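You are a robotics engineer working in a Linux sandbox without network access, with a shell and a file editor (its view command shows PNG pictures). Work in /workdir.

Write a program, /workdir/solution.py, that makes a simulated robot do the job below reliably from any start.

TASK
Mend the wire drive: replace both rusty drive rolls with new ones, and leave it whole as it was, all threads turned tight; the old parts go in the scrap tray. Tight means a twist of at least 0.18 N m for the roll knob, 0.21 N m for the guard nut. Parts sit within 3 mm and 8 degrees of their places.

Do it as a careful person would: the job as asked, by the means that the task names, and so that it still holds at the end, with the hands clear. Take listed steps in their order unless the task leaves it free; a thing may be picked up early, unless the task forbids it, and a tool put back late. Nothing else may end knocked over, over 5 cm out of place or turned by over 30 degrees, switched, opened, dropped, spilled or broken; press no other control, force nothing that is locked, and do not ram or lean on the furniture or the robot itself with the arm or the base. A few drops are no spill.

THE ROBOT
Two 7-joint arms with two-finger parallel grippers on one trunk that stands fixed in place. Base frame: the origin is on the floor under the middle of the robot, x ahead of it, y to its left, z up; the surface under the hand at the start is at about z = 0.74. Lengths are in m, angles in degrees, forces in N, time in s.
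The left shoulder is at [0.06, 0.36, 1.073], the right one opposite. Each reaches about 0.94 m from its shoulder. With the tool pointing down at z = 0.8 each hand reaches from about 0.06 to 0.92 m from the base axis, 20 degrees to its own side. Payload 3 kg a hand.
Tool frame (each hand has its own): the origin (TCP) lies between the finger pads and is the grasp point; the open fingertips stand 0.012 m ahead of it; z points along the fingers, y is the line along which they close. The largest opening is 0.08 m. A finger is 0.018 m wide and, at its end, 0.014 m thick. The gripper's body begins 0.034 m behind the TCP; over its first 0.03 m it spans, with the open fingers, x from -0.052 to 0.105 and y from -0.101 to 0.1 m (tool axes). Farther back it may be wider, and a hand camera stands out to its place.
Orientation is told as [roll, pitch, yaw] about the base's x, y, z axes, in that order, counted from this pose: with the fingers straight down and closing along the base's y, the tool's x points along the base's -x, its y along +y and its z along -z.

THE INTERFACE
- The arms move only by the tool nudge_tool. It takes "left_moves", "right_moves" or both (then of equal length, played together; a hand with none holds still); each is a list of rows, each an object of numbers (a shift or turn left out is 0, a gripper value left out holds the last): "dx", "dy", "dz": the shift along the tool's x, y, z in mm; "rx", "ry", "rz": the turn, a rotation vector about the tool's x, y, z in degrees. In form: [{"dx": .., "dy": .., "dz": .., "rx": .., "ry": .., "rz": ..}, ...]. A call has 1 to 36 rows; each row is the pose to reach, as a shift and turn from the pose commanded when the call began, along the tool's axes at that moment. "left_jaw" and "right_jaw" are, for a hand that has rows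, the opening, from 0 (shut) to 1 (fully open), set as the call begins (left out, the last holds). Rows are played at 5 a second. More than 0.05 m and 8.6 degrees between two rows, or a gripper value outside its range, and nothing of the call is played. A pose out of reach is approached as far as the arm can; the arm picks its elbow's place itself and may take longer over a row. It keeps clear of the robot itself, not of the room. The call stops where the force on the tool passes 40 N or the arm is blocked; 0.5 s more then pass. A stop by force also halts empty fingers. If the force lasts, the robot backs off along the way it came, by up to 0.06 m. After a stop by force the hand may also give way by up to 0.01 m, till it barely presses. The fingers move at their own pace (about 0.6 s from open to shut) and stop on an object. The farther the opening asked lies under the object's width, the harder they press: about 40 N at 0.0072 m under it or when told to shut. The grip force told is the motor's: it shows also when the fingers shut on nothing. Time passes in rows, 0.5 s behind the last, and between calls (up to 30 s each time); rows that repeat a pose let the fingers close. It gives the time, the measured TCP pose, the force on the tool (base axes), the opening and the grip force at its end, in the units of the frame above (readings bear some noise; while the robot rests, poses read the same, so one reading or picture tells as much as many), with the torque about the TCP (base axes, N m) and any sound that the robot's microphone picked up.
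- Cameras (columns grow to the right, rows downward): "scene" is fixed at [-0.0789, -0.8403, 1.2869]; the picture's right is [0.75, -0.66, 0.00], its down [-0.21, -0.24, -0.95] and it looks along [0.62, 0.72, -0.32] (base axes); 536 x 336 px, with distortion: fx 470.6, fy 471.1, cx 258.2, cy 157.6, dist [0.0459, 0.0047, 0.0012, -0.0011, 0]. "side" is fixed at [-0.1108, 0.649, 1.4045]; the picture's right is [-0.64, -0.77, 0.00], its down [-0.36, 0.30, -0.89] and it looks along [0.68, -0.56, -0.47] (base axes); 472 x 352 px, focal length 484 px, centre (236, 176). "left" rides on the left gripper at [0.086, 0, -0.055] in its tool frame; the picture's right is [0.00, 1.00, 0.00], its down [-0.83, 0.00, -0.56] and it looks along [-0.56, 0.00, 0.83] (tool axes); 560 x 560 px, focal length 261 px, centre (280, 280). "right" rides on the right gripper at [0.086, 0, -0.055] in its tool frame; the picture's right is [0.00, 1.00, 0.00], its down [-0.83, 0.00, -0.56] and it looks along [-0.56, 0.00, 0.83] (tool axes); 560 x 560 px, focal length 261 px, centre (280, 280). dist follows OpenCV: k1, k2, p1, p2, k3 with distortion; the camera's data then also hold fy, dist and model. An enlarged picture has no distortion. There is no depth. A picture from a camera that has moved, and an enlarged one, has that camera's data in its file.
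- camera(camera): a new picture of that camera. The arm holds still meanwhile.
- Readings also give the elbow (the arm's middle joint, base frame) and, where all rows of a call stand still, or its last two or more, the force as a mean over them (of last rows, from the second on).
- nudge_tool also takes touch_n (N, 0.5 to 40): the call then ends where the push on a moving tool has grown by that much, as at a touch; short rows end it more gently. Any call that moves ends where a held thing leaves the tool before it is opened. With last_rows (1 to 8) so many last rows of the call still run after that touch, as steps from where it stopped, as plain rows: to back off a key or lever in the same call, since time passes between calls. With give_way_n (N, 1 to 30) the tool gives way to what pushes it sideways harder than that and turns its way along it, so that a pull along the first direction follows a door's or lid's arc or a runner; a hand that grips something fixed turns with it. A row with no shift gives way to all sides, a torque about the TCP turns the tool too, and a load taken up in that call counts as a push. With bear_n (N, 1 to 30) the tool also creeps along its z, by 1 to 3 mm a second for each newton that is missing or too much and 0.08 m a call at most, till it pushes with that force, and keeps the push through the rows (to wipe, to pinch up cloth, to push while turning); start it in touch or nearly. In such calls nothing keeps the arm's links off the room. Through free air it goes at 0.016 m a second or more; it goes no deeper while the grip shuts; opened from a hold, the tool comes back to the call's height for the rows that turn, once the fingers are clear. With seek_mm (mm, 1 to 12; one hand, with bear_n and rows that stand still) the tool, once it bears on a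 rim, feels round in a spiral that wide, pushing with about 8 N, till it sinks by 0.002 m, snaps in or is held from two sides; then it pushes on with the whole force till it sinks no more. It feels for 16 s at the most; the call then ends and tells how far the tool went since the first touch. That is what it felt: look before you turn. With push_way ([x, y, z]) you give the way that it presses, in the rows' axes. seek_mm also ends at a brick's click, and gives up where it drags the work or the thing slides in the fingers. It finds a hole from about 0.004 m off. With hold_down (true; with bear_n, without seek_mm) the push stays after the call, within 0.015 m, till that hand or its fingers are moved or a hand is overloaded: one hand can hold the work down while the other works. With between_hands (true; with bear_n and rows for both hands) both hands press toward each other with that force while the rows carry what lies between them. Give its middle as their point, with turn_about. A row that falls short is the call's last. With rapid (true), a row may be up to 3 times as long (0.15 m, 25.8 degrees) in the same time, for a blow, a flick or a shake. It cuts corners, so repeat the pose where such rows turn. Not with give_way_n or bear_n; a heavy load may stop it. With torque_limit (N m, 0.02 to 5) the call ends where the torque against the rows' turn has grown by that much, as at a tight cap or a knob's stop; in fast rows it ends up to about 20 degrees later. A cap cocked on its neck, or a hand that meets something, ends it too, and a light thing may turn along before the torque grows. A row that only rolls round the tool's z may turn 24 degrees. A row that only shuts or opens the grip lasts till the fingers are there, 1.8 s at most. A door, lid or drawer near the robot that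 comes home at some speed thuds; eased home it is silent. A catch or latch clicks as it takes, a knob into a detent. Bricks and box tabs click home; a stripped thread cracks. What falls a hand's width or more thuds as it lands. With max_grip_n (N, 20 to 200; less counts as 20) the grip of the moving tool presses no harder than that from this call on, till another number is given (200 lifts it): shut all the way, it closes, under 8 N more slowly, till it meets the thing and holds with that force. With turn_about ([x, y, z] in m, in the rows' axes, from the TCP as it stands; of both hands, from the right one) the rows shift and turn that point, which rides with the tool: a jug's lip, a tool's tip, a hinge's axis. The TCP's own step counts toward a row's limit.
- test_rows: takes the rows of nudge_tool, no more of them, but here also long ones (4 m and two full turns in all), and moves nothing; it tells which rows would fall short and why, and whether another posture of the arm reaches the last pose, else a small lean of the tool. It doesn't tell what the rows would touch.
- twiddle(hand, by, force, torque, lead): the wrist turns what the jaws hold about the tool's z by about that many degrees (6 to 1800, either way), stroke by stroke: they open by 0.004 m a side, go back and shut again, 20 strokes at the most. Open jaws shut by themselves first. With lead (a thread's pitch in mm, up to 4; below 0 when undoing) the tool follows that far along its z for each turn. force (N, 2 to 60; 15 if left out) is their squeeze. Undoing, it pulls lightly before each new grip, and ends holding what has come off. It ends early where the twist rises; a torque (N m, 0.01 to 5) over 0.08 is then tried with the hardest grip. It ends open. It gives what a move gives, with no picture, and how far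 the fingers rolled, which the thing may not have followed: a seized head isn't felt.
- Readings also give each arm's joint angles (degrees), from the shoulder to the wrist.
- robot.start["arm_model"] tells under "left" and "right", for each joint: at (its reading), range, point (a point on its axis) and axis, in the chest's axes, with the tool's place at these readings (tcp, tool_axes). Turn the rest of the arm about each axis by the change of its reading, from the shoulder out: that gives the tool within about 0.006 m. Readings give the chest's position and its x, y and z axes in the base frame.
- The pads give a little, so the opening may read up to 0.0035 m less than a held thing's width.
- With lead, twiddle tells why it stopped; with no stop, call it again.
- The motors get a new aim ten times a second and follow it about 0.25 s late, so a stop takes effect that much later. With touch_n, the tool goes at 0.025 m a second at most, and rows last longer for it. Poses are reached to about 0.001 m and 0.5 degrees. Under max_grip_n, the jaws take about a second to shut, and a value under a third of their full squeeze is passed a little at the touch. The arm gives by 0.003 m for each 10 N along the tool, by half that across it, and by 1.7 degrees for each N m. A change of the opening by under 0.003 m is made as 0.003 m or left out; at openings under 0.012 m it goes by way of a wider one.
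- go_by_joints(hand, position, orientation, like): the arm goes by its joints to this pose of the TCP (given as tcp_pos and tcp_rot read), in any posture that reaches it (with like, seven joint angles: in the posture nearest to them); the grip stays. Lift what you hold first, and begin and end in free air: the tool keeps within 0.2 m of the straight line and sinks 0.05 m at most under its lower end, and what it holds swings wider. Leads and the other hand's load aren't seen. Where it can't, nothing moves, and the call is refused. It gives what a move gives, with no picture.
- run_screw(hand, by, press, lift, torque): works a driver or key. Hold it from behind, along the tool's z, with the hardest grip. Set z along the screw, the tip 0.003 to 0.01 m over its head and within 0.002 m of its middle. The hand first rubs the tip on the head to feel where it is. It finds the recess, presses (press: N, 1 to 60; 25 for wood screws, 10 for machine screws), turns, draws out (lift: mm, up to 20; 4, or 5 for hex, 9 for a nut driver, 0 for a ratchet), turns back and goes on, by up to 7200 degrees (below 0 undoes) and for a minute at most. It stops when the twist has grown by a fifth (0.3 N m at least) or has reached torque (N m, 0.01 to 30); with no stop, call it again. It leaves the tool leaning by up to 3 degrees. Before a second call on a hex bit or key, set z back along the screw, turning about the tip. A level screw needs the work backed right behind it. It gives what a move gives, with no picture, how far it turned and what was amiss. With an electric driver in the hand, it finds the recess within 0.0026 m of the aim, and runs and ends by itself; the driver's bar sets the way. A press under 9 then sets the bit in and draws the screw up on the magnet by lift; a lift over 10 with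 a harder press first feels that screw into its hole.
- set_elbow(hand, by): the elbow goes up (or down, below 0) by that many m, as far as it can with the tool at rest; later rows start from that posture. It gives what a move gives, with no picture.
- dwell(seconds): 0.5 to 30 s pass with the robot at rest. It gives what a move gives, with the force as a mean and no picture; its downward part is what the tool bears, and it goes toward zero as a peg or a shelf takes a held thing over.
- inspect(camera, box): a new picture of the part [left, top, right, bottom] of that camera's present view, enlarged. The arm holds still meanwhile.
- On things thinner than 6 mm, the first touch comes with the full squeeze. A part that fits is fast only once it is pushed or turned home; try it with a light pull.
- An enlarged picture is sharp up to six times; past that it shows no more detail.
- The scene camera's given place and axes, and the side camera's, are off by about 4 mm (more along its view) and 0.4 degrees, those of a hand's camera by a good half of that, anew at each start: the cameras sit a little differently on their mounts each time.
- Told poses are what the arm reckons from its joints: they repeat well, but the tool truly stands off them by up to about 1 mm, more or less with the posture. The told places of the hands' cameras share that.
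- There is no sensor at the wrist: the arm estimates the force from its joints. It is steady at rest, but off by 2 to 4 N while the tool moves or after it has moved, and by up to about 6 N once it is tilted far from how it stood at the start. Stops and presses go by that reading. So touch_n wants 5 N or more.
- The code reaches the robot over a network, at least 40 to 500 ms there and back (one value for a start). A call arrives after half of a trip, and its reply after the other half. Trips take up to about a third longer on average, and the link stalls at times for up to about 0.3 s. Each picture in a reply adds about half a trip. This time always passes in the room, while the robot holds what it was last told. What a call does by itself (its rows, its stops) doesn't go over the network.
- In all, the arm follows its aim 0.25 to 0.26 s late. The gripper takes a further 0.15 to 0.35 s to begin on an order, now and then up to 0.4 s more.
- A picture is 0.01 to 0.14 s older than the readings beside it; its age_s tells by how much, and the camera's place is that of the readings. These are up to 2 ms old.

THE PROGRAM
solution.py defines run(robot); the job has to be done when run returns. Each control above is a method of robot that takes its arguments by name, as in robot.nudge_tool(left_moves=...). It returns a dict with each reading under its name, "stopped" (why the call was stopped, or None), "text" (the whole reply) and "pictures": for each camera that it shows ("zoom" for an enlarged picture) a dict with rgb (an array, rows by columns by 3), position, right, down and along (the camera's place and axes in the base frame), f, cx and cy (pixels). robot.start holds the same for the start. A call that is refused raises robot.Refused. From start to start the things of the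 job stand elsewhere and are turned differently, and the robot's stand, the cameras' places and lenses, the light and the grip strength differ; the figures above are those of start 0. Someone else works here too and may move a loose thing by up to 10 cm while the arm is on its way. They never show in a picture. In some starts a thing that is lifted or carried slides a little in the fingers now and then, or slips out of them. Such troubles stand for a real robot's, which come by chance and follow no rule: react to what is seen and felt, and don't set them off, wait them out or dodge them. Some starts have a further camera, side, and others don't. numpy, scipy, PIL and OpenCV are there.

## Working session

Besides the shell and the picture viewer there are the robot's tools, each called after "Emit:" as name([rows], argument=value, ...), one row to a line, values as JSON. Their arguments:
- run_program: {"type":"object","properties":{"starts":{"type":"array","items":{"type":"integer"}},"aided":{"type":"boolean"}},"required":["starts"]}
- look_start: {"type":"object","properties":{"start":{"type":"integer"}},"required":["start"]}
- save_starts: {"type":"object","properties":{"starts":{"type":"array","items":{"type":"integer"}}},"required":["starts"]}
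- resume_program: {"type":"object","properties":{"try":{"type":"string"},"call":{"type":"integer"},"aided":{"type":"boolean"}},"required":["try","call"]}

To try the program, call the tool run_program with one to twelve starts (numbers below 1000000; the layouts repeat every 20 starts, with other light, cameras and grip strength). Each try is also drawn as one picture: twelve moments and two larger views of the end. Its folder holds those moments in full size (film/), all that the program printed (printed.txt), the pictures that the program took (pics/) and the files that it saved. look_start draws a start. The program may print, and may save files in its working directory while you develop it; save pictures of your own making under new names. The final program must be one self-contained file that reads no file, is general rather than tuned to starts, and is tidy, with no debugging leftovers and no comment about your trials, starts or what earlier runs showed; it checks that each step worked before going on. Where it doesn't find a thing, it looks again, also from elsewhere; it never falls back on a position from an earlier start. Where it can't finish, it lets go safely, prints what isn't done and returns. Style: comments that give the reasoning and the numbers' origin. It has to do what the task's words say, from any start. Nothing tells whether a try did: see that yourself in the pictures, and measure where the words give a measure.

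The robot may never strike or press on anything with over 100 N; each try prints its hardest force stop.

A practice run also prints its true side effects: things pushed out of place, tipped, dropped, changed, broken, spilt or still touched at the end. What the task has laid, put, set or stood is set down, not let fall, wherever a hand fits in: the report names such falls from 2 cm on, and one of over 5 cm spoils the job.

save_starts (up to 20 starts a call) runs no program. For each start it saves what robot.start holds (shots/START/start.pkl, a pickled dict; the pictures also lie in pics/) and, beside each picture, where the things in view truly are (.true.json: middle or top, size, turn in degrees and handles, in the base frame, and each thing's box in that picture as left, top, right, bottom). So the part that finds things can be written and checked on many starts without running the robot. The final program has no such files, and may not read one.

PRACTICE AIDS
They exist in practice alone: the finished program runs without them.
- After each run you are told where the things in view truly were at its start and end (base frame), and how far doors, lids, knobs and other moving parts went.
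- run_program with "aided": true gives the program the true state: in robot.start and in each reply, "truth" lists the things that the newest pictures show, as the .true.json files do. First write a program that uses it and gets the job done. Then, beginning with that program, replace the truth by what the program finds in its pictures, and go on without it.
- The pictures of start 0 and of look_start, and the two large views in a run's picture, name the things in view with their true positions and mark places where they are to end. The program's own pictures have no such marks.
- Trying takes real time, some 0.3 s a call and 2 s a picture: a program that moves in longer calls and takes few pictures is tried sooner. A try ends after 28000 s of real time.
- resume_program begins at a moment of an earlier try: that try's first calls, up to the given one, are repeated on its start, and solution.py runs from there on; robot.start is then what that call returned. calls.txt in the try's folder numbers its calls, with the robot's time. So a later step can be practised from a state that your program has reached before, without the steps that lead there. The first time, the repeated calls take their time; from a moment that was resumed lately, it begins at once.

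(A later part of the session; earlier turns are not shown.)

```bash
cd /workdir; sed -n 420,860p main.py
```

```text
    grid = np.stack(np.meshgrid(xy[0] + ticks, xy[1] + ticks, np.arange(BENCH + 0.006, TRAVEL - 0.03, 0.003)), -1)
    votes = 0
    for view, mask in views:
        size = kind.width * view["f"] / distance(view["position"], at(xy, BENCH))
        near, wide = (cv2.GaussianBlur(mask.astype(np.float32), (0, 0), size * k) for k in (0.3, 1.0))
        votes = votes + map_coordinates(near - wide, project(view, grid)[::-1], order=1)
    start = grid.reshape(-1, 3)[votes.argmax()]

    rings = np.array([drum(k * kind.mark, 0.0) for k in (0.6, 1.5)])

    def bore(view, middle, axes):
        """How much darker than the near face its bore is. The outline of a squat nut or knob
        is much the same however it lies; the bore tells more."""
        if not kind.pitch:
            return 0.0
        face = kind.crown - kind.height * ((view["position"] - middle) @ axes[:, 2] < 0)
        columns, rows = project(view, middle + (rings + face * Z) @ axes.T)
        inner, outer = map_coordinates(view["shade"], (rows - 0.5, columns - 0.5), order=1, mode="nearest").mean(1)
        return max(1 - inner / outer, 0.0)

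    def cost(middle, axes):
        """Covered pixels of other colours less those of its own; a hidden view counts little."""
        total = 0.0
        for view, mask in views:
            cover = coloured_outline(view, kind, middle, axes)
            miss = cv2.countNonZero(cover) - cv2.countNonZero(cover & mask) * (2 + 0.5 * bore(view, middle, axes))
            total += min(miss, 0.1 * miss)
        return total

    def refine(middle, axes):
        def pose(step):     # a unit is 4 mm or 14 degrees
            return middle + 0.004 * step[:3], Rotation.from_rotvec(0.25 * step[3:]).as_matrix() @ axes
        simplex = np.vstack([np.zeros(6), np.eye(6)])
        best = minimize(lambda step: cost(*pose(step)), simplex[0], method="Nelder-Mead",
                        options={"initial_simplex": simplex, "xatol": 0.03, "fatol": 2, "maxfev": 400})
        return best.fun, pose(best.x)

    # Refine the best of many attitudes. Then try the winner's look-alikes: those a quarter
    # turn apart, and the part flat on either face.
    attitudes = sorted(Rotation.random(400, 0).as_matrix(), key=lambda axes: cost(start, axes))
    middle, axes = min((refine(start, axes) for axes in attitudes[:5]), key=lambda fit: fit[0])[1]
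    quarters = Rotation.from_rotvec(np.outer(np.arange(4) * np.pi / 2, X)).as_matrix()
    level = about_z(np.degrees(np.arctan2(axes[1, 0], axes[0, 0])))
    alikes = [*(axes @ quarters), *(level @ quarters[::2])]
    middle, axes = min((refine(middle, alike) for alike in alikes), key=lambda fit: fit[0])[1]

    # It is the part if, in two views at least, outline and colour agree as to their area.
    matches = []
    for view, mask in views:
        cover = coloured_outline(view, kind, middle, axes)
        close = mask & cv2.dilate(cover, np.ones((15, 15)))
        matches.append((cover & mask).sum() / max((cover | close).sum(), 1))
    print("fit", kind.name, np.round(middle * 1000, 1), np.round(axes[:, 2], 2), np.round(matches, 2), np.round([bore(v, middle, axes) for v, _ in views], 2))
    if sorted(matches)[-2] < 0.72:
        return None
    return middle, axes @ quarters[2] if kind in (NEW_ROLL, OLD_ROLL) and axes[2, 2] < 0 else axes


def hand_points(width, opening):
    """The gripper in its own axes, with all the room that the fingers sweep as they shut."""
    pieces = [block((-0.022, 0.022), (-0.102, 0.102), (-0.070, -0.034)),          # body
              block((-0.053, 0.110), (-0.020, 0.020), (-0.080, -0.046)),          # camera, and the box opposite
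              block((-0.055, 0.055), (-0.055, 0.055), (-0.260, -0.080), 0.02)]    # wrist
    for side in (1, -1):        # a fingertip, and where the finger flares out
        pieces += [block((-0.009, 0.009), (side * width / 2, side * (opening / 2 + 0.016)), (-0.016, 0.012), 0.005),
                   block((-0.011, 0.011), (side * width / 2, side * (opening / 2 + 0.027)), (-0.034, -0.016))]
    return np.vstack(pieces)


OPEN_HAND = hand_points(FULL_OPENING, FULL_OPENING)


def ways_to_grip(kind):
    """(width, TCP, tool's axes, drawback) of every grip, in the part's own axes.

    A round part is taken across any diameter. The guard is taken across an end wall, either
    way, by a hand that leans outward from it, or from above by its lid. A grip is the worse
    the shallower it is, and on the lid the farther from the middle.
    """
    def sweep(width, point, closing, toward, angles, drawback=0.0):
        for cos, sin in unit(angles).T:
            wrist = cos * np.cross(toward, closing) + sin * toward
            axes = np.column_stack([np.cross(wrist, closing), closing, -wrist])
            for back in (0.002, 0.006, 0.009, 0.012):
                yield width, point + back * wrist, axes, drawback + back

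    if kind is not GUARD:
        for angle in range(0, 360, 15):
            yield from sweep(kind.width, np.zeros(3), at(unit(angle), 0), Z, np.arange(0, 360, 5))
        return
    for sign in (1, -1):
        for x in np.linspace(-0.054, 0.054, 7):
            yield from sweep(kind.width, x * X + 0.010 * Z, sign * Y, Z, np.arange(60, 121, 15), 0.15 * abs(x))
        for end in (X, -X):
            for width, closing in ((kind.width, Y), (kind.height, Z)):
                yield from sweep(width, 0.072 * end, sign * closing, end, np.arange(0, 181, 5), 0.008)


def best_rest(kind, points, tool):
    """(merit, pitch) of the best way to set down a part that is held as `points`.

    The hand can turn it about the closing line only, and near the bench through some 80
    degrees. So a part that is upside down goes on its rim, the guard on its end, and gets
    upright with the next grip. A round part tips over by itself for the last 10 or 20 degrees.
    """
    hand = block((-0.009, 0.009), (0, 0), (0, 0.012), 1), block((-0.053, 0.110), (0, 0), (-0.046, -0.046), 1)
    hand = np.vstack(hand)
    halfway = X if kind is GUARD else np.cross(tool[:, 1], Z)
    rests = [(3, Z), (2, halfway), (2, -halfway), (3 if kind in (NEW_ROLL, OLD_ROLL) else 1, -Z), (1, Y), (1, -Y)]
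    best = (-np.inf, 0.0)
    for worth, up in rests[:6 if kind is GUARD else 4]:
        x, y, z = up @ tool
        level = np.degrees(np.arctan2(x, -z))
        for slack in (0,) if kind is GUARD else (0, 10) if worth == 2 else (0, 10, 20):
            pitch = float(round(np.sign(level) * max(abs(level) - slack, 0)))
            cos, sin = unit(pitch)
            lowest_hand, lowest_part = ((p[:, 0] * sin - p[:, 2] * cos).min() for p in (hand, points))
            if abs(y) < 0.01 and abs(pitch) < 66 and lowest_hand > lowest_part + 0.0015:
                best = max(best, (100 * worth - 0.3 * slack - 0.05 * abs(pitch), pitch))
    return best


# ---------------------------------------------------------------- one arm

class Arm:
    def __init__(self, robot, side):
        self.robot, self.side = robot, side
        self.sign = 1 if side == "left" else -1
        self.reply = robot.start
        self.yaw, self.lean = self.reply[side + "_tcp_rot"][2], UPRIGHT
        # Rows count from the commanded pose, which is not told; aim and axes keep track of it.
        self.aim, self.axes = self.position, self.measured_axes
        # The last joint's range, less what the shoulder's swing takes of it over the bench.
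        self.yaws = sorted((-195 * self.sign, 65 * self.sign))
        self.camera_shift = None
        self.held, self.grip = None, None
        self.shoulder = np.array([0.06, 0.36 * self.sign, 1.073])

    def read(self, name):
        return self.reply[f"{self.side}_{name}"]

    @property
    def position(self):
        return np.array(self.read("tcp_pos"), float)

    @property
    def measured_axes(self):
        return tool_axes(self.read("tcp_rot"))

    @property
    def measured_yaw(self):
        return nearest_turn(self.read("tcp_rot")[2], 360, self.yaw)

    def stretch(self, xy):
        return np.linalg.norm(xy - self.shoulder[:2], axis=-1)

    def within_reach(self, xy, reach):
        """The point nearest to xy that is at most `reach` from the shoulder."""
        return self.shoulder[:2] + (xy - self.shoulder[:2]) * min(1, reach / self.stretch(xy))

    def reaches(self, point, axes):
        """By the arm model the wrist lies 207 mm behind the TCP and 88 mm off the tool's axis,
        and gets 719 mm from the shoulder; 15 mm of that are kept in hand."""
        x, y, z = ((point - 0.207 * axes[:, 2] - self.shoulder) @ axes).T
        return np.hypot(np.hypot(x, y) - 0.088, z) < 0.704

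    def hang(self, lean):
        """How far the hand and what it holds reach under the TCP at this lean."""
        points = np.vstack([OPEN_HAND] + ([self.grip.points] if self.held else []))
        return -(points @ tool_axes((*lean, 0))[2]).min()

    def trim(self, share=1.0):
        """Take a share of the gap between measured and commanded pose as a standing error."""
        self.aim = self.aim + share * (self.position - self.aim)
        gap = Rotation.from_matrix(self.axes.T @ self.measured_axes).as_rotvec()
        self.axes = self.axes @ Rotation.from_rotvec(share * gap).as_matrix()

    def play(self, poses, opening=None, **options):
        """Run through (point, angles) poses in one call; gives why it stopped, or None."""
        rows = []
        for point, angles in poses:
            shift = 1000 * self.axes.T @ (point - self.aim)
            turn = Rotation.from_matrix(self.axes.T @ tool_axes(angles)).as_rotvec(degrees=True)
            rows.append(dict(zip(("dx", "dy", "dz", "rx", "ry", "rz"), map(float, (*shift, *turn)))))
        options[self.side + "_moves"] = rows
        if opening is not None:
            options[self.side + "_jaw"] = float(np.clip(opening / FULL_OPENING, 0, 1))
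        start = self.aim
        self.reply = self.robot.nudge_tool(**options)
        self.aim, angles = poses[-1]
        self.axes, self.yaw = tool_axes(angles), angles[2]
        stopped = self.reply["stopped"]
        if stopped and "row's line" in stopped and distance(start, self.aim) > 0:
            way = (self.aim - start) / distance(start, self.aim)
            self.aim = start + way * (way @ (self.position - start))
        elif stopped or "bear_n" in options or distance(self.position, self.aim) > 0.012:
            self.trim()
            self.yaw = self.measured_yaw
        if self.held and opening is None and not self.grips(self.grip.width):
            raise Dropped(f"the {self.held.kind.name} slipped out of the {self.side} hand")
        return stopped

    def stay(self, count):
        return [(self.aim, (*self.lean, self.yaw))] * count

    def line(self, point, yaw=None, step=0.04, turn_step=8.0):
        """Poses from the commanded one to the goal, inside a row's limits of 0.05 m and 8.6."""
        start = tool_angles(self.axes, self.yaw)
        turn = (*self.lean, self.yaw if yaw is None else yaw) - start
        count = int(np.ceil(max(distance(point, self.aim) / step, np.abs(turn).sum() / turn_step, 1)))
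        return [(self.aim + (point - self.aim) * k / count, start + turn * k / count) for k in range(1, count + 1)]

    def move(self, point, yaw=None, opening=None, step=0.04, lean=None):
        """A straight move through free air; it must arrive."""
        yaw = self.yaw if yaw is None else yaw
        self.lean = self.lean if lean is None else tuple(lean)
        goal = tool_axes((*self.lean, yaw))
        for _ in range(TRIES):
            poses = self.line(point, yaw, step)
            poses.append(poses[-1])     # lets the arm come to rest
            # 20 rows keep a call's turn under 180 degrees, where it would be ambiguous.
            stopped = any(self.play(poses[first:first + 20], opening) for first in range(0, len(poses), 20))
            if distance(self.position, point) < 0.003 and angle_between(self.measured_axes, goal) < 2:
                self.trim(0.5)
                return
            self.trim()
            self.yaw = self.measured_yaw
            if stopped or np.linalg.norm(self.read("wrist_force")) > 12:    # twice the reading's error
                break
        raise Blocked(f"the {self.side} hand can't get to {np.round(point, 3)}")

    def travel(self, xy, z, yaw=None, opening=None, lean=UPRIGHT, over=POST_TOP):
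        """Up, across and down, over everything on the bench."""
        if distance(xy, self.aim[:2]) > 0.015 or yaw not in (None, self.yaw) or lean != self.lean:
            height = max(TRAVEL, over + HEADROOM + max(self.hang(lean), self.hang(self.lean)))
            if self.aim[2] < height - 0.001:
                self.move(at(self.aim, height))
            self.move(at(xy, max(z, height)), yaw, opening, lean=lean)
            if z >= height:
                return
        self.move(at(xy, z), yaw, opening)

    def rise(self, over):
        """Straight up till the hand clears that height, and upright there."""
        self.move(at(self.aim, max(self.aim[2], over + HEADROOM + self.hang(self.lean))), step=0.02)
        if self.lean != UPRIGHT and not self.held:
            self.move(self.aim, lean=UPRIGHT)

    def settle(self, point):
        """Joint friction leaves the hand up to 1 mm off; the bores allow little more."""
        for _ in range(3):
            if distance(self.position[:2], point[:2]) < 0.0004:
                return
            self.trim(0.8)
            self.play(self.line(point))

    def feel(self, goal, force=8):
        """Straight to the goal or to a touch; tells whether it touched. Under 5 N is noise.

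        A stop comes 0.25 s late, so the last 16 mm, where the touch is due, go in 2 mm rows.
        """
        length = max(distance(goal, self.aim), 1e-6)
        rough = max(length - 0.016, 0)
        steps = [*np.linspace(0, rough, min(int(np.ceil(rough / 0.004)), 26) + 1)[1:],
                 *np.linspace(rough, length, int((length - rough) / 0.002) + 2)[1:]]
        poses = [(self.aim + (goal - self.aim) * step / length, (*self.lean, self.yaw)) for step in steps]
        return bool(self.play(poses, touch_n=force))

    def lower(self, z, force=8):
        return self.feel(at(self.aim, z), force)

    def shut(self):
        self.play(self.stay(2), 0.0, max_grip_n=GRIP)

    def open(self, opening):
        self.held = None
        self.play(self.stay(2), opening)

    def grips(self, width):
        """The pads give, so the opening may read 3.5 mm under the part's width."""
        return -0.004 < self.read("opening") - width < 0.003

    def take(self, part, grip=None):
        self.held, self.grip = part, grip or Grip.from_above(part.kind)
        part.loose, part.lost = True, grip is not None

    def lens(self, position, axes):
        """Place and axes of the hand's camera with the tool at this pose."""
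        start = self.robot.start
        first = start["pictures"][self.side]
        turn = axes @ tool_axes(start[self.side + "_tcp_rot"]).T
        lens = {axis: turn @ first[axis] for axis in ("right", "down", "along")}
        lens["position"] = position + turn @ np.subtract(first["position"], start[self.side + "_tcp_pos"])
        return lens

    def look(self, point=None, half=None):
        """The whole picture, or the part that shows `half` to each side of a point."""
        if point is None:
            picture = dict(self.robot.camera(camera=self.side)["pictures"][self.side])
        else:
            view = {**self.robot.start["pictures"][self.side], **self.lens(self.position, self.measured_axes)}
            size = view["rgb"].shape[0]
            # Enlarging more than six times shows nothing new.
            reach = int(np.clip(1.2 * half * view["f"] / distance(view["position"], point), size / 12, size / 2))
            u, v = (int(middle) for middle in np.clip(project(view, point), reach, size - reach))
            box = [u - reach, v - reach, u + reach, v + reach]
            picture = dict(self.robot.inspect(camera=self.side, box=box)["pictures"]["zoom"])
        if self.camera_shift is not None:
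            shift = self.camera_shift
            picture["position"] = picture["position"] + at(turned(shift[:2], self.measured_yaw), shift[2])
        return picture

    def look_at_held(self):
        """A picture of the held part, placed as if the TCP stood at the origin with yaw 0."""
        picture = {**self.look(self.position, 0.028), **self.lens(np.zeros(3), tool_axes((0, 0, 0)))}
        picture["position"] = picture["position"] + self.camera_shift
        return picture


# ---------------------------------------------------------------- room on the bench

class Ground:
    """How high things stand on the bench, in cells of 2 mm around the robot's front."""

    MIDDLE, HALF, STEP = (0.6, 0.0), 0.7, 0.002

    def __init__(self, pictures, known):
        """`known` lists (middle, direction, points) of things that are drawn in when needed."""
        plans = [Plan(picture, self.MIDDLE, BENCH, self.HALF, self.STEP) for picture in pictures]
        self.corner = plans[0].corner
        bare = np.zeros(plans[0].rgb.shape[:2], np.uint8)
        for plan in plans:      # the wall behind is green too, but half as deep a green
            depth = cv2.cvtColor(cv2.blur(plan.rgb, (3, 3)), cv2.COLOR_RGB2HSV)[..., 1]
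            bare |= green(plan.rgb) & (depth > 0.8 * np.median(depth[green(plan.rgb)]))
        bare = cv2.medianBlur(bare, 3)
        for thing in known:
            self.paint(bare, *thing, 1)
        solid = cv2.morphologyEx(bare, cv2.MORPH_OPEN, np.ones((21, 21)))
        largest = max(cv2.findContours(solid, cv2.RETR_EXTERNAL, cv2.CHAIN_APPROX_SIMPLE)[0], key=cv2.contourArea)
        bench = cv2.fillConvexPoly(np.zeros_like(bare), cv2.boxPoints(cv2.minAreaRect(largest)).astype(np.int32), 1)

        # Beyond the bench's edges a hand has room but a part has no rest, as on a low step.
        self.tops = np.where(bench, BENCH, BENCH + 0.003).astype(np.float32)
        # Patches under 10 mm are scratches. A tall thing hides much bench, so a patch counts
        # as tall only from 25 mm inside its edge.
        things = cv2.morphologyEx(bench & (1 - bare), cv2.MORPH_OPEN, np.ones((5, 5)))
        self.tops[things > 0] = BENCH + 0.040
        self.tops[cv2.erode(cv2.dilate(things, np.ones((7, 7))), np.ones((31, 31))) > 0] = TRAVEL

    def paint(self, tops, middle, direction, points, top):
        """Draw in the outline of points that are given from a middle and a direction."""
        cells = (middle + turned(np.asarray(points)[:, :2], direction) - self.corner) / self.STEP
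        cv2.fillConvexPoly(tops, cv2.convexHull(np.round(cells)[:, ::-1].astype(np.int32)), top)

    def clearance(self, tops):
        """A function that tells how far a set of points stays, sideways, from all that is as high."""
        levels = np.unique(tops)
        layers = [(tops < level).astype(np.uint8) for level in (*levels, np.inf)]
        gaps = np.array([cv2.distanceTransform(free, cv2.DIST_L2, 5) - cv2.distanceTransform(1 - free, cv2.DIST_L2, 5)
                         for free in layers])

        def room(points):
            cells = np.clip(np.round((points[..., :2] - self.corner) / self.STEP).astype(int), 0, len(tops) - 1)
            layer = np.searchsorted(levels, points[..., 2] - 0.0005)
            return self.STEP * np.clip(gaps[layer, cells[..., 0], cells[..., 1]].min(-1), -100, 100)
        return room


# ---------------------------------------------------------------- the job

@dataclass(eq=False)
class Stud:
    """The post or a shaft, with the arm that works there and the nut or knob that is on it."""
    name: str
    xy: np.ndarray
    seat: float                 # foot of the nut or knob when it is tight
    arm: Arm
    fastener: Part


class Job:
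    def __init__(self, robot):
        self.robot = robot
        self.arms = [Arm(robot, "left"), Arm(robot, "right")]
        self.active = None
        self.parts = []
        self.ground = None
        self.gripped_turn = 0.0     # the held part's direction, from the hand's yaw

    # ------------------------------------------------------------ finding things

    def survey(self):
        """Find the drive, the tray and the new rolls from above; look from more places if need be."""
        pictures, nuts, trays, rolls = [], [], [], []
        for x, y in ((0.54, 0.18), (0.44, 0.32), (0.66, 0.30)):
            for arm in sorted(self.arms, key=lambda arm: -arm.sign * arm.aim[1]):
                arm.move(np.array([x, y * arm.sign, BENCH + 0.36]), 0.0, FULL_OPENING)
            for arm in self.arms:
                picture = arm.look()
                pictures.append(picture)
                area = picture["position"][:2] + (0.2, 0), 0.45
                nuts += spot_parts(picture, NUT, *area, DECK + GUARD.height, yellow)
                trays += [(distance(xy, area[0]), xy, direction) for xy, direction in spot_trays(picture, *area)]
                for xy in spot_parts(picture, NEW_ROLL, *area):
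                    if all(distance(xy, other) > 0.025 for other in rolls):
                        rolls.append(xy)
            if nuts and trays and len(rolls) >= 2:
                break
        else:
            raise Unfinished("the drive, the scrap tray and two new rolls were not all seen")

        self.tray, self.tray_direction = min(trays, key=lambda tray: tray[0])[1:]
        post = min(nuts, key=lambda xy: xy[0])      # a leaflet's drawing would lie behind the drive
        self.new_rolls = [Part(NEW_ROLL, xy) for xy in sorted(rolls, key=lambda xy: distance(xy, post))[:2]]
        self.parts += self.new_rolls
        self.plan_work(post)
        # The known things' outlines are widened by the strip of bench that they hide.
        self.ground = Ground(pictures, [(self.post.xy, self.along, block((-0.16, 0.16), (-0.16, 0.065), (0, 0))),
                                        (self.tray, self.tray_direction, rectangle(*np.add(TRAY_SIZE, 0.06))),
                                        *((roll.xy, 0, rectangle(0.07, 0.07)) for roll in self.new_rolls)])

    def plan_work(self, post):
        """Measure the drive from close by and share the work between the arms."""
        arm = self.nearest_arm(post)
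        nut = Part(NUT, post, DECK + GUARD.height, loose=False)
        self.along = 90.0
        for _ in range(2):      # the second look is along the guard, where no side of it shows
            yaw = self.cross_yaw(arm)
            if not self.measure(arm, nut, yaw):
                raise Unfinished("the guard nut was not seen from close by")
            along = guard_direction(arm.look(at(nut.xy, nut.foot), 0.09), nut.xy, nut.foot)
            if along is None:
                raise Unfinished("the guard was not seen from close by")
            self.along = nearest_turn(along, 180, 90)
            if abs(self.cross_yaw(arm) - yaw) < 8:
                break
        self.post = Stud("post", nut.xy, nut.foot, arm, nut)
        self.guard = Part(GUARD, nut.xy, DECK, self.along, loose=False)

        self.shafts, self.old_rolls = [], []
        for name, sign in (("left shaft", 1), ("right shaft", -1)):
```

```bash
cd /workdir; sed -n 860,1250p main.py
```

```text
        for name, sign in (("left shaft", 1), ("right shaft", -1)):
            xy = nut.xy + sign * SHAFT_OFFSET * unit(self.along)
            knob = Part(KNOB, xy, ROLL_SEAT + OLD_ROLL.height, loose=False)
            self.shafts.append(Stud(name, xy, knob.foot, self.nearest_arm(xy), knob))
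            self.old_rolls.append(Part(OLD_ROLL, xy, ROLL_SEAT, loose=False))
        self.parts += [nut, self.guard, *self.old_rolls, *(shaft.fastener for shaft in self.shafts)]

    def nearest_arm(self, xy):
        return min(self.arms, key=lambda arm: arm.stretch(xy))

    def arm_for(self, source, goal):
        """The arm that brings a thing to the goal: if possible one that reaches the source too."""
        able = [arm for arm in self.arms if arm.stretch(source) < REACH and arm.stretch(goal) < EASY_REACH]
        return min(able or self.arms, key=lambda arm: arm.stretch(goal))

    def cross_yaw(self, arm):
        """The yaw at which the fingers close across the drive, clear of the post."""
        return nearest_turn(self.along, 180, -90 * arm.sign)

    def use(self, arm):
        """Give the bench to one arm; the other waits out at its own side."""
        if self.active is not arm:
            for other in self.arms:
                if other is not arm:
                    self.rest(other)
            self.active = arm

    def rest(self, arm):
        arm.rise(TRAVEL + 0.02)
        arm.move(np.array([0.45, 0.45 * arm.sign, BENCH + 0.33]), 0.0)

    def sight(self, arm, part, yaw, hover=HOVER):
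        """Hover over where a part should be; its middle and the picture, or None."""
        kind = part.kind
        self.use(arm)
        arm.travel(part.xy, part.top + hover, yaw, FULL_OPENING if kind is GUARD else kind.width + 0.016)
        picture = arm.look(at(part.xy, part.top), 0.09 if kind is GUARD else 0.042)
        if kind.mark:
            xy = fit_circle(picture, part.xy, part.top, kind.mark, kind.shade, 0.018)
        else:
            found = spot_parts(picture, kind, part.xy, 0.045, part.foot, None)
            xy = min(found, key=lambda xy: distance(xy, part.xy), default=None)
        return None if xy is None else (xy, picture)

    def measure(self, arm, part, yaw):
        """Update a part's place from a close look; tells whether it was there."""
        if arm.camera_shift is None and part.kind.mark and not self.calibrate(arm, part, yaw):
            return False
        seen = self.sight(arm, part, yaw)
        if seen is None:
            return False
        part.xy, picture = seen
        if part.kind is NEW_ROLL:
            part.direction = square_direction(picture, part.xy, part.top)
        elif part.kind is GUARD:
            direction = guard_direction(picture, part.xy, part.top)
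            if direction is None:
                return False
            part.direction = nearest_turn(direction, 180, part.direction)
        return True

    def calibrate(self, arm, part, yaw):
        """The camera sits a few mm off its told place. The level part of that error turns with
        the hand while the part doesn't, and the upright part shows more in a flatter view;
        so looks at one part under three yaws and from two heights give all three numbers."""
        middle = np.clip(yaw, arm.yaws[0] + 85, arm.yaws[1] - 85)
        equations, places = [], []
        for view, hover in ((middle - 85, HOVER), (middle + 85, HOVER), (yaw, HOVER), (yaw, 0.035)):
            seen = self.sight(arm, part, view, hover)
            if seen is None:
                return False
            part.xy, lens = seen[0], seen[1]["position"]
            slant = (part.xy - lens[:2]) / (lens[2] - part.top)
            equations.append(np.column_stack([np.eye(2), -turned(np.eye(2), view).T, -slant]))
            places.append(part.xy)
        equations, places = np.vstack(equations), np.concatenate(places)
        fit = np.linalg.lstsq(equations, places, rcond=None)[0]
        if np.abs(equations @ fit - places).max() > 0.0015:     # it was moved meanwhile
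            return False
        part.xy, arm.camera_shift = fit[:2], fit[2:]
        return True

    def in_tray(self, xy):
        return bool((np.abs(turned(xy - self.tray, -self.tray_direction)) < np.array(TRAY_SIZE) / 2).all())

    def viewer(self, xy):
        return min((arm for arm in self.arms if arm.camera_shift is not None), key=lambda arm: arm.stretch(xy))

    def study(self, part, xy):
        """Look at a place from four sides; the pose of the part if it lies there, else None."""
        kind, half = part.kind, 0.045 + part.kind.length / 2
        twins = [other for other in self.parts if other.kind is kind and other is not part]
        for _ in range(2):      # again if the part lies far out in the pictures
            arm, pictures = self.viewer(xy), []
            self.use(arm)
            yaws = np.linspace(arm.yaws[0] + 10, arm.yaws[1] - 10, 4)
            for yaw in yaws if arm.yaw < yaws.mean() else yaws[::-1]:
                # 60 mm short of the place it is in the picture's middle; the guard may stand on end.
                arm.travel(arm.within_reach(xy - 0.06 * unit(yaw), EASY_REACH),
                           max(TRAVEL, BENCH + kind.length + 0.035), yaw, FULL_OPENING)
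                pictures.append(arm.look(at(xy, BENCH + 0.035), half + 0.015))
            pose = fit_pose(pictures, kind, xy, half, twins)
            if not pose or self.room(part)(pose[0] + kind.solid @ pose[1].T - 0.01 * Z) > 0.005:
                return None     # what would hang in the air is a chance likeness
            if distance(pose[0][:2], xy) < 0.05:
                return pose
            xy = pose[0][:2]
        return None

    def locate(self, part):
        """The pose of a part, looked for where it was last, then near by, then all over the bench."""
        last, kind = part.xy, part.kind
        pose = self.study(part, last)
        seen = [other.xy for other in self.parts if other.kind is kind]
        places = [last, last + (-0.1, 0.1), last + (-0.1, -0.1)]
        places += [np.array([x, y]) for y in (0.0, 0.25, -0.25) for x in (0.5, 0.7)]
        for place in places:
            if pose:
                break
            arm = self.nearest_arm(place)
            self.use(arm)
            arm.travel(arm.within_reach(place, 0.75), BENCH + 0.25, 0.0, FULL_OPENING)
            plan = Plan(arm.look(), place, BENCH + kind.height / 2, 0.3, 0.001)
            patches = [xy for xy, length, width, _ in plan.blobs(kind.colour(plan.rgb), 0.0)
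                       if 0.6 * kind.width < length < 1.3 * kind.length + 0.015 and width > 0.4 * kind.height]
            # Only a close look tells the part from a shadow, a drawing or another job's part.
            for xy in sorted(patches, key=lambda xy: distance(xy, last)):
                if not pose and distance(xy, place) < 0.25 and all(distance(xy, other) > 0.03 for other in seen):
                    seen.append(xy)
                    pose = self.study(part, xy)
        if not pose:
            raise Unfinished(f"the {kind.name} is not to be found")
        return pose

    # ------------------------------------------------------------ room

    def room(self, without):
        """The clearance function for the bench with the tray, the drive and all parts but one."""
        ground = self.ground
        tops = ground.tops.copy()
        ground.paint(tops, self.tray, self.tray_direction, rectangle(*TRAY_SIZE), TRAY_RIM)
        ground.paint(tops, self.tray, self.tray_direction, rectangle(*np.subtract(TRAY_SIZE, 0.010)), TRAY_FLOOR)
        shapes = [(self.post.xy, self.along, block(along, across, (0, 0), 1), top) for along, across, top in DRIVE]
        shapes += [(part.xy, part.direction, part.kind.solid, part.top) for part in self.parts if part is not without]
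        for shape in sorted(shapes, key=lambda shape: shape[3]):
            ground.paint(tops, *shape)
        return ground.clearance(tops)

    def grip_yaw(self, arm, part):
        """The yaw with most room for the hand, or None if it has none. A new roll is taken
        square to its hole where that has room."""
        kind, room = part.kind, self.room(part)
        hand = hand_points(kind.width, kind.width + 0.016)
        if kind is GUARD:
            yaws = [nearest_turn(part.direction, 180, -90 * arm.sign)]
        else:
            yaws = np.arange(nearest_turn(part.direction, 10, arm.yaws[0] + 5), arm.yaws[1], 10)
        gaps = {yaw: room(at(part.xy, part.top + kind.grip) + hand @ tool_axes((0, 0, yaw)).T) for yaw in yaws}

        def merit(yaw):
            skew = abs(nearest_turn(yaw - part.direction, 90)) if kind is NEW_ROLL else 0
            return 1000 * min(gaps[yaw], 0.015) - 0.1 * skew - 0.005 * abs(yaw - self.cross_yaw(arm))
        return max((yaw for yaw in yaws if gaps[yaw] > 0.002), key=merit, default=None)

    def at_hand(self, part):
        """Whether a hand that points straight down gets at an upright part."""
        arm = self.nearest_arm(part.xy)
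        return arm.stretch(part.xy) < REACH and self.grip_yaw(arm, part) is not None

    def free_spot(self, arm, other=None):
        """The nearest bare place (and a yaw) for the held part, in reach of `other` too."""
        grip, room = arm.grip, self.room(arm.held)
        spots = np.mgrid[0.38:0.80:0.01, -0.45:0.45:0.01].reshape(2, -1).T
        spots = spots[np.all([a.stretch(spots) < EASY_REACH - 0.02 for a in (arm, other or arm)], axis=0)]
        places = np.insert(spots, 2, BENCH + arm.hang(grip.lean), axis=1)
        way = np.linalg.norm(spots - arm.aim[:2], axis=1)
        if grip.lean != UPRIGHT:        # the next grip may have to lean as well
            way += 4 * np.maximum(arm.stretch(spots) - LEANING_REACH, 0)
        best = (-np.inf,)
        for turn in (0, 45, -45, 90 * arm.sign) if grip.lean == UPRIGHT else (0, 40, -40):
            yaw = self.cross_yaw(arm) + turn
            axes = tool_axes((*grip.lean, yaw))
            hand = room(places[:, None] + hand_points(grip.width, grip.width + 0.025) @ axes.T)
            bare = room((places[:, None] + grip.points @ axes.T) * (1, 1, 0) + (BENCH + 0.002) * Z)
            # 45 mm of bare bench leaves room for the fingers at this part and at its neighbours.
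            merit = 20 * np.minimum(hand, 0.02) + 10 * np.minimum(bare, 0.045) - 0.5 * way - 0.001 * abs(turn)
            merit[(hand < 0.006) | (bare < 0.012) | ~arm.reaches(places, axes)] = -np.inf
            best = max(best, (merit.max(), tuple(spots[merit.argmax()]), yaw))
        if best[0] == -np.inf:
            raise Unfinished(f"there is no bare place for the {arm.held.kind.name}")
        return np.array(best[1]), best[2]

    # ------------------------------------------------------------ taking and setting down

    def sits_straight(self, arm):
        """Whether the held part is still where it was gripped; also reads a new roll's turn.

        The camera sees it at a low angle, so sinking shifts its mark as sliding does, and
        a tilt of a few degrees spoils the circle.
        """
        kind, picture = arm.held.kind, arm.look_at_held()
        xy = fit_circle(picture, np.zeros(2), -kind.grip, kind.mark, kind.shade, 0.009)
        print("in_hand", None if xy is None else np.round(xy * 1000, 1))
        if xy is None or np.linalg.norm(xy) > 0.0035:
            return False
        if kind is NEW_ROLL:
            self.gripped_turn = square_direction(picture, xy, -kind.grip)
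        return True

    def close_on(self, arm, part, yaw, opening):
        """Come down round a part and shut the fingers; tells whether they hold it."""
        self.use(arm)
        arm.travel(part.xy, np.clip(arm.aim[2], part.top + 0.05, max(TRAVEL, part.top + HOVER)), yaw, opening)
        # Feel the way from over the tallest loose thing, in case one has been moved here.
        arm.move(at(part.xy, max(part.top + 0.02, BENCH + GUARD.height + 0.016)))
        if not arm.lower(part.top + part.kind.grip, 10):
            arm.shut()
            if arm.grips(part.kind.width):
                return True
            arm.open(opening)
        arm.rise(part.top)
        return False

    def pick_up(self, arm, part):
        """Take a loose part from wherever it is now, with the other arm's help if need be."""
        kind = part.kind
        if self.active.held:
            self.set_aside(self.active)     # a fresh grip puts it straight again
        for _ in range(2 * TRIES):
            taker = arm if arm.stretch(part.xy) < REACH else self.nearest_arm(part.xy)
            expected, yaw = part.xy, self.grip_yaw(taker, part)
            if yaw is None or taker.stretch(part.xy) > REACH or not self.measure(taker, part, yaw):
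                self.recover(part)
            yaw = self.grip_yaw(taker, part)
            # If it has moved, look again: the camera is calibrated for a look from straight above.
            if (distance(part.xy, expected) > 0.012 or yaw is None
                    or not self.close_on(taker, part, yaw, kind.width + 0.016)):
                continue
            taker.take(part)
            self.gripped_turn = part.direction - taker.measured_yaw
            taker.move(at(taker.aim, part.top + 0.03), step=0.02)
            if taker is arm:
                return
            self.set_aside(taker, arm)
        raise Unfinished(f"the {kind.name} could not be picked up")

    def set_down(self, arm, xy, yaw, foot):
        """Lower the held part till it touches and let go; False if it meets something early."""
        part, grip = arm.held, arm.grip
        z = foot + arm.hang(grip.lean)
        # Feel the way down from over the tallest loose thing, in case one has been moved here.
        arm.travel(xy, z + GUARD.height + 0.004, yaw, lean=grip.lean)
        # A part that has slid in the fingers may touch some mm early or late.
        arm.lower(z - 0.008, 6)
        if arm.position[2] > z + 0.008:
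            arm.move(at(arm.aim, z + GUARD.height + 0.01), step=0.02)
            return False
        points = arm.position + grip.points @ arm.measured_axes.T
        part.xy, part.foot = (points.min(0) + points.max(0))[:2] / 2, foot
        part.direction = arm.measured_yaw + self.gripped_turn
        arm.open(grip.width + (0.020 if part.kind is GUARD else 0.010))
        arm.rise(max(points[:, 2].max(), TRAY_RIM))
        return True

    def set_aside(self, arm, other=None):
        """Lay the held part on the bench, where the `other` arm reaches it too."""
        kind = arm.held.kind
        for _ in range(TRIES):
            xy, yaw = self.free_spot(arm, other)
            if self.set_down(arm, xy, yaw, BENCH):
                return
            self.ground.paint(self.ground.tops, xy, yaw, kind.solid, BENCH + GUARD.height)
        raise Unfinished(f"the {kind.name} could not be set down")

    # ------------------------------------------------------------ when a part falls

    def plan_grip(self, part, middle, axes):
        """The arm, the hand's pose and the grip that bring a part nearest to upright, if any."""
        kind, room, solid = part.kind, self.room(part), part.kind.solid
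        hands = {width: hand_points(width, width + 0.014) for width in (kind.width, kind.height)}
        best = (-300,)      # a grip that is worth less has failed twice, or has no room
        for width, point, own_axes, drawback in ways_to_grip(kind):
            position, tool = middle + axes @ point, axes @ own_axes
            if tool[2, 2] > -0.45 or abs(tool[2, 1]) > 0.65:    # leans over 63, or 40 sideways
                continue
            # The map may be 2 mm wrong, and the hand goes by feel; but room comes first.
            gap = 1000 * room(position + hands[width] @ tool.T)
            if gap < -2:
                continue
            points = (solid - point) @ own_axes
            merit, pitch = best_rest(kind, points, own_axes)
            merit += 2 * min(gap, 8) - 250 * (gap < 2) - 1000 * drawback - 20 * abs(tool[2, 1]) - 40 * tool[2, 2]
            merit -= 150 * sum(distance(position, place) < 0.03 and angle_between(tool, failed) < 25
                               for place, failed in part.failed_grips)
            for arm in self.arms:
                angles = tool_angles(tool, np.mean(arm.yaws))
                total = merit - 10 * arm.stretch(position[:2])
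                if total > best[0] and arm.yaws[0] < angles[2] < arm.yaws[1] and arm.reaches(position, tool):
                    best = total, arm, position, angles, Grip(width, points, (0.0, pitch))
        if best[1:]: print("plan", round(best[0]), best[1].side, np.round(best[2] * 1000), np.round(best[3]), best[4].lean)
        return best[1:]

    def drag(self, part, middle, axes):
        """Press shut fingers on a part that lies too close to a wall, and draw it 40 mm away."""
        arm, room = self.nearest_arm(middle[:2]), self.room(part)
        solid = middle + part.kind.solid @ axes.T
        top = solid[:, 2].max()
        way = max(np.insert(0.04 * unit(np.arange(0, 360, 15)).T, 2, 0, axis=1),
                  key=lambda way: sum(room(solid + share * way + 0.003 * Z) for share in (0.25, 0.5, 1)))
        path = at(middle, top + 0.012) + np.outer((0, 0.5, 1), way)[:, None]
        gap, yaw = max((room(path + hand_points(0.0, 0.0) @ tool_axes((0, 0, yaw)).T).min(), yaw)
                       for yaw in np.arange(arm.yaws[0] + 5, arm.yaws[1], 10))
        if gap < 0.002 or arm.stretch(middle[:2]) > REACH:
            raise Unfinished(f"the {part.kind.name} lies where no hand gets at it")
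        self.use(arm)
        arm.travel(middle[:2], top + 0.04, yaw, 0.0, over=max(top, POST_TOP))
        if arm.lower(top - 0.01, 6):
            arm.play(arm.stay(3) + arm.line(arm.aim + way, step=0.004), bear_n=5)
        arm.rise(top)

    def fetch(self, part, middle, axes):
        """Take a part however it lies, and set it on bare bench, nearer to upright."""
        plan = self.plan_grip(part, middle, axes)
        if not plan:
            return self.drag(part, middle, axes)
        arm, position, angles, grip = plan
        lean, tool = tuple(angles[:2]), tool_axes(angles)
        top = (middle + part.kind.solid @ axes.T)[:, 2].max()
        # Straight down, but the last stretch along the pads' faces, so that they pass the part.
        way = Z - tool[2, 1] * tool[:, 1]
        near = position + way * (min(top - position[2], 0.03) + 0.02) / way[2]
        self.use(arm)
        over = max(top, POST_TOP)
        arm.travel(near[:2], over + HEADROOM + arm.hang(lean), angles[2], grip.width + 0.014, lean, over)
        if not arm.feel(near, 10):
            arm.feel(position, 10)
        if distance(arm.position, position) < 0.004:
            arm.shut()
            if arm.grips(grip.width):
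                arm.take(part, grip)
                if not arm.feel(arm.aim + 0.025 * Z, 15):   # it might be caught
                    self.set_aside(arm)
                    return
            arm.open(grip.width + 0.014)
        part.failed_grips.append((position, tool))
        arm.rise(over)

    def recover(self, part):
        """Find a part that isn't where it was, and see that it stands upright and at hand."""
        kind, part.lost = part.kind, True
        for _ in range(2 * TRIES):
            if self.active.held:
                self.set_aside(self.active)
            middle, axes = self.locate(part)
            part.xy, part.foot = middle[:2], middle[2] + kind.crown - kind.height
            part.direction = np.degrees(np.arctan2(axes[1, 0], axes[0, 0]))
            upright = axes[2, 2] > 0.95         # within 18 degrees, which the fit may be off
            stud = next((stud for stud in (self.post, *self.shafts) if stud.fastener is part), None)
            floor = TRAY_FLOOR if kind is OLD_ROLL and self.in_tray(part.xy) else BENCH
            if upright and stud and distance(part.xy, stud.xy) < 0.003:     # the thread may have caught
                part.xy = stud.xy
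                self.unscrew(stud)
                continue
            if upright and abs(part.foot - floor) < 0.0035:
                part.foot = floor
                # The guard is moved as well if it may have come down over other parts.
                plan = (middle + kind.solid @ axes.T) * (1, 1, 0) + (BENCH + 0.002) * Z
                if self.at_hand(part) and (kind is not GUARD or self.room(part)(plan) > 0.02):
                    part.lost = False
                    return
            self.fetch(part, middle, axes)
        raise Unfinished(f"the {kind.name} could not be put right")

    def persist(self, part, step):
        """Run a step that carries a part, and again whenever the part falls or isn't got home."""
        blocks = 0
        for _ in range(3 * TRIES):
            try:
                if part.lost:
                    self.recover(part)
                if step():
                    return
            except (Dropped, Blocked) as trouble:
                blocks += isinstance(trouble, Blocked)
                if blocks == 3:
                    raise
                print(f"Trying again, for {trouble}.")
                arm = self.active
                if isinstance(trouble, Dropped):
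                    arm.held, part.xy, part.loose, part.lost = None, arm.position[:2], True, True
                arm.rise(POST_TOP)
```

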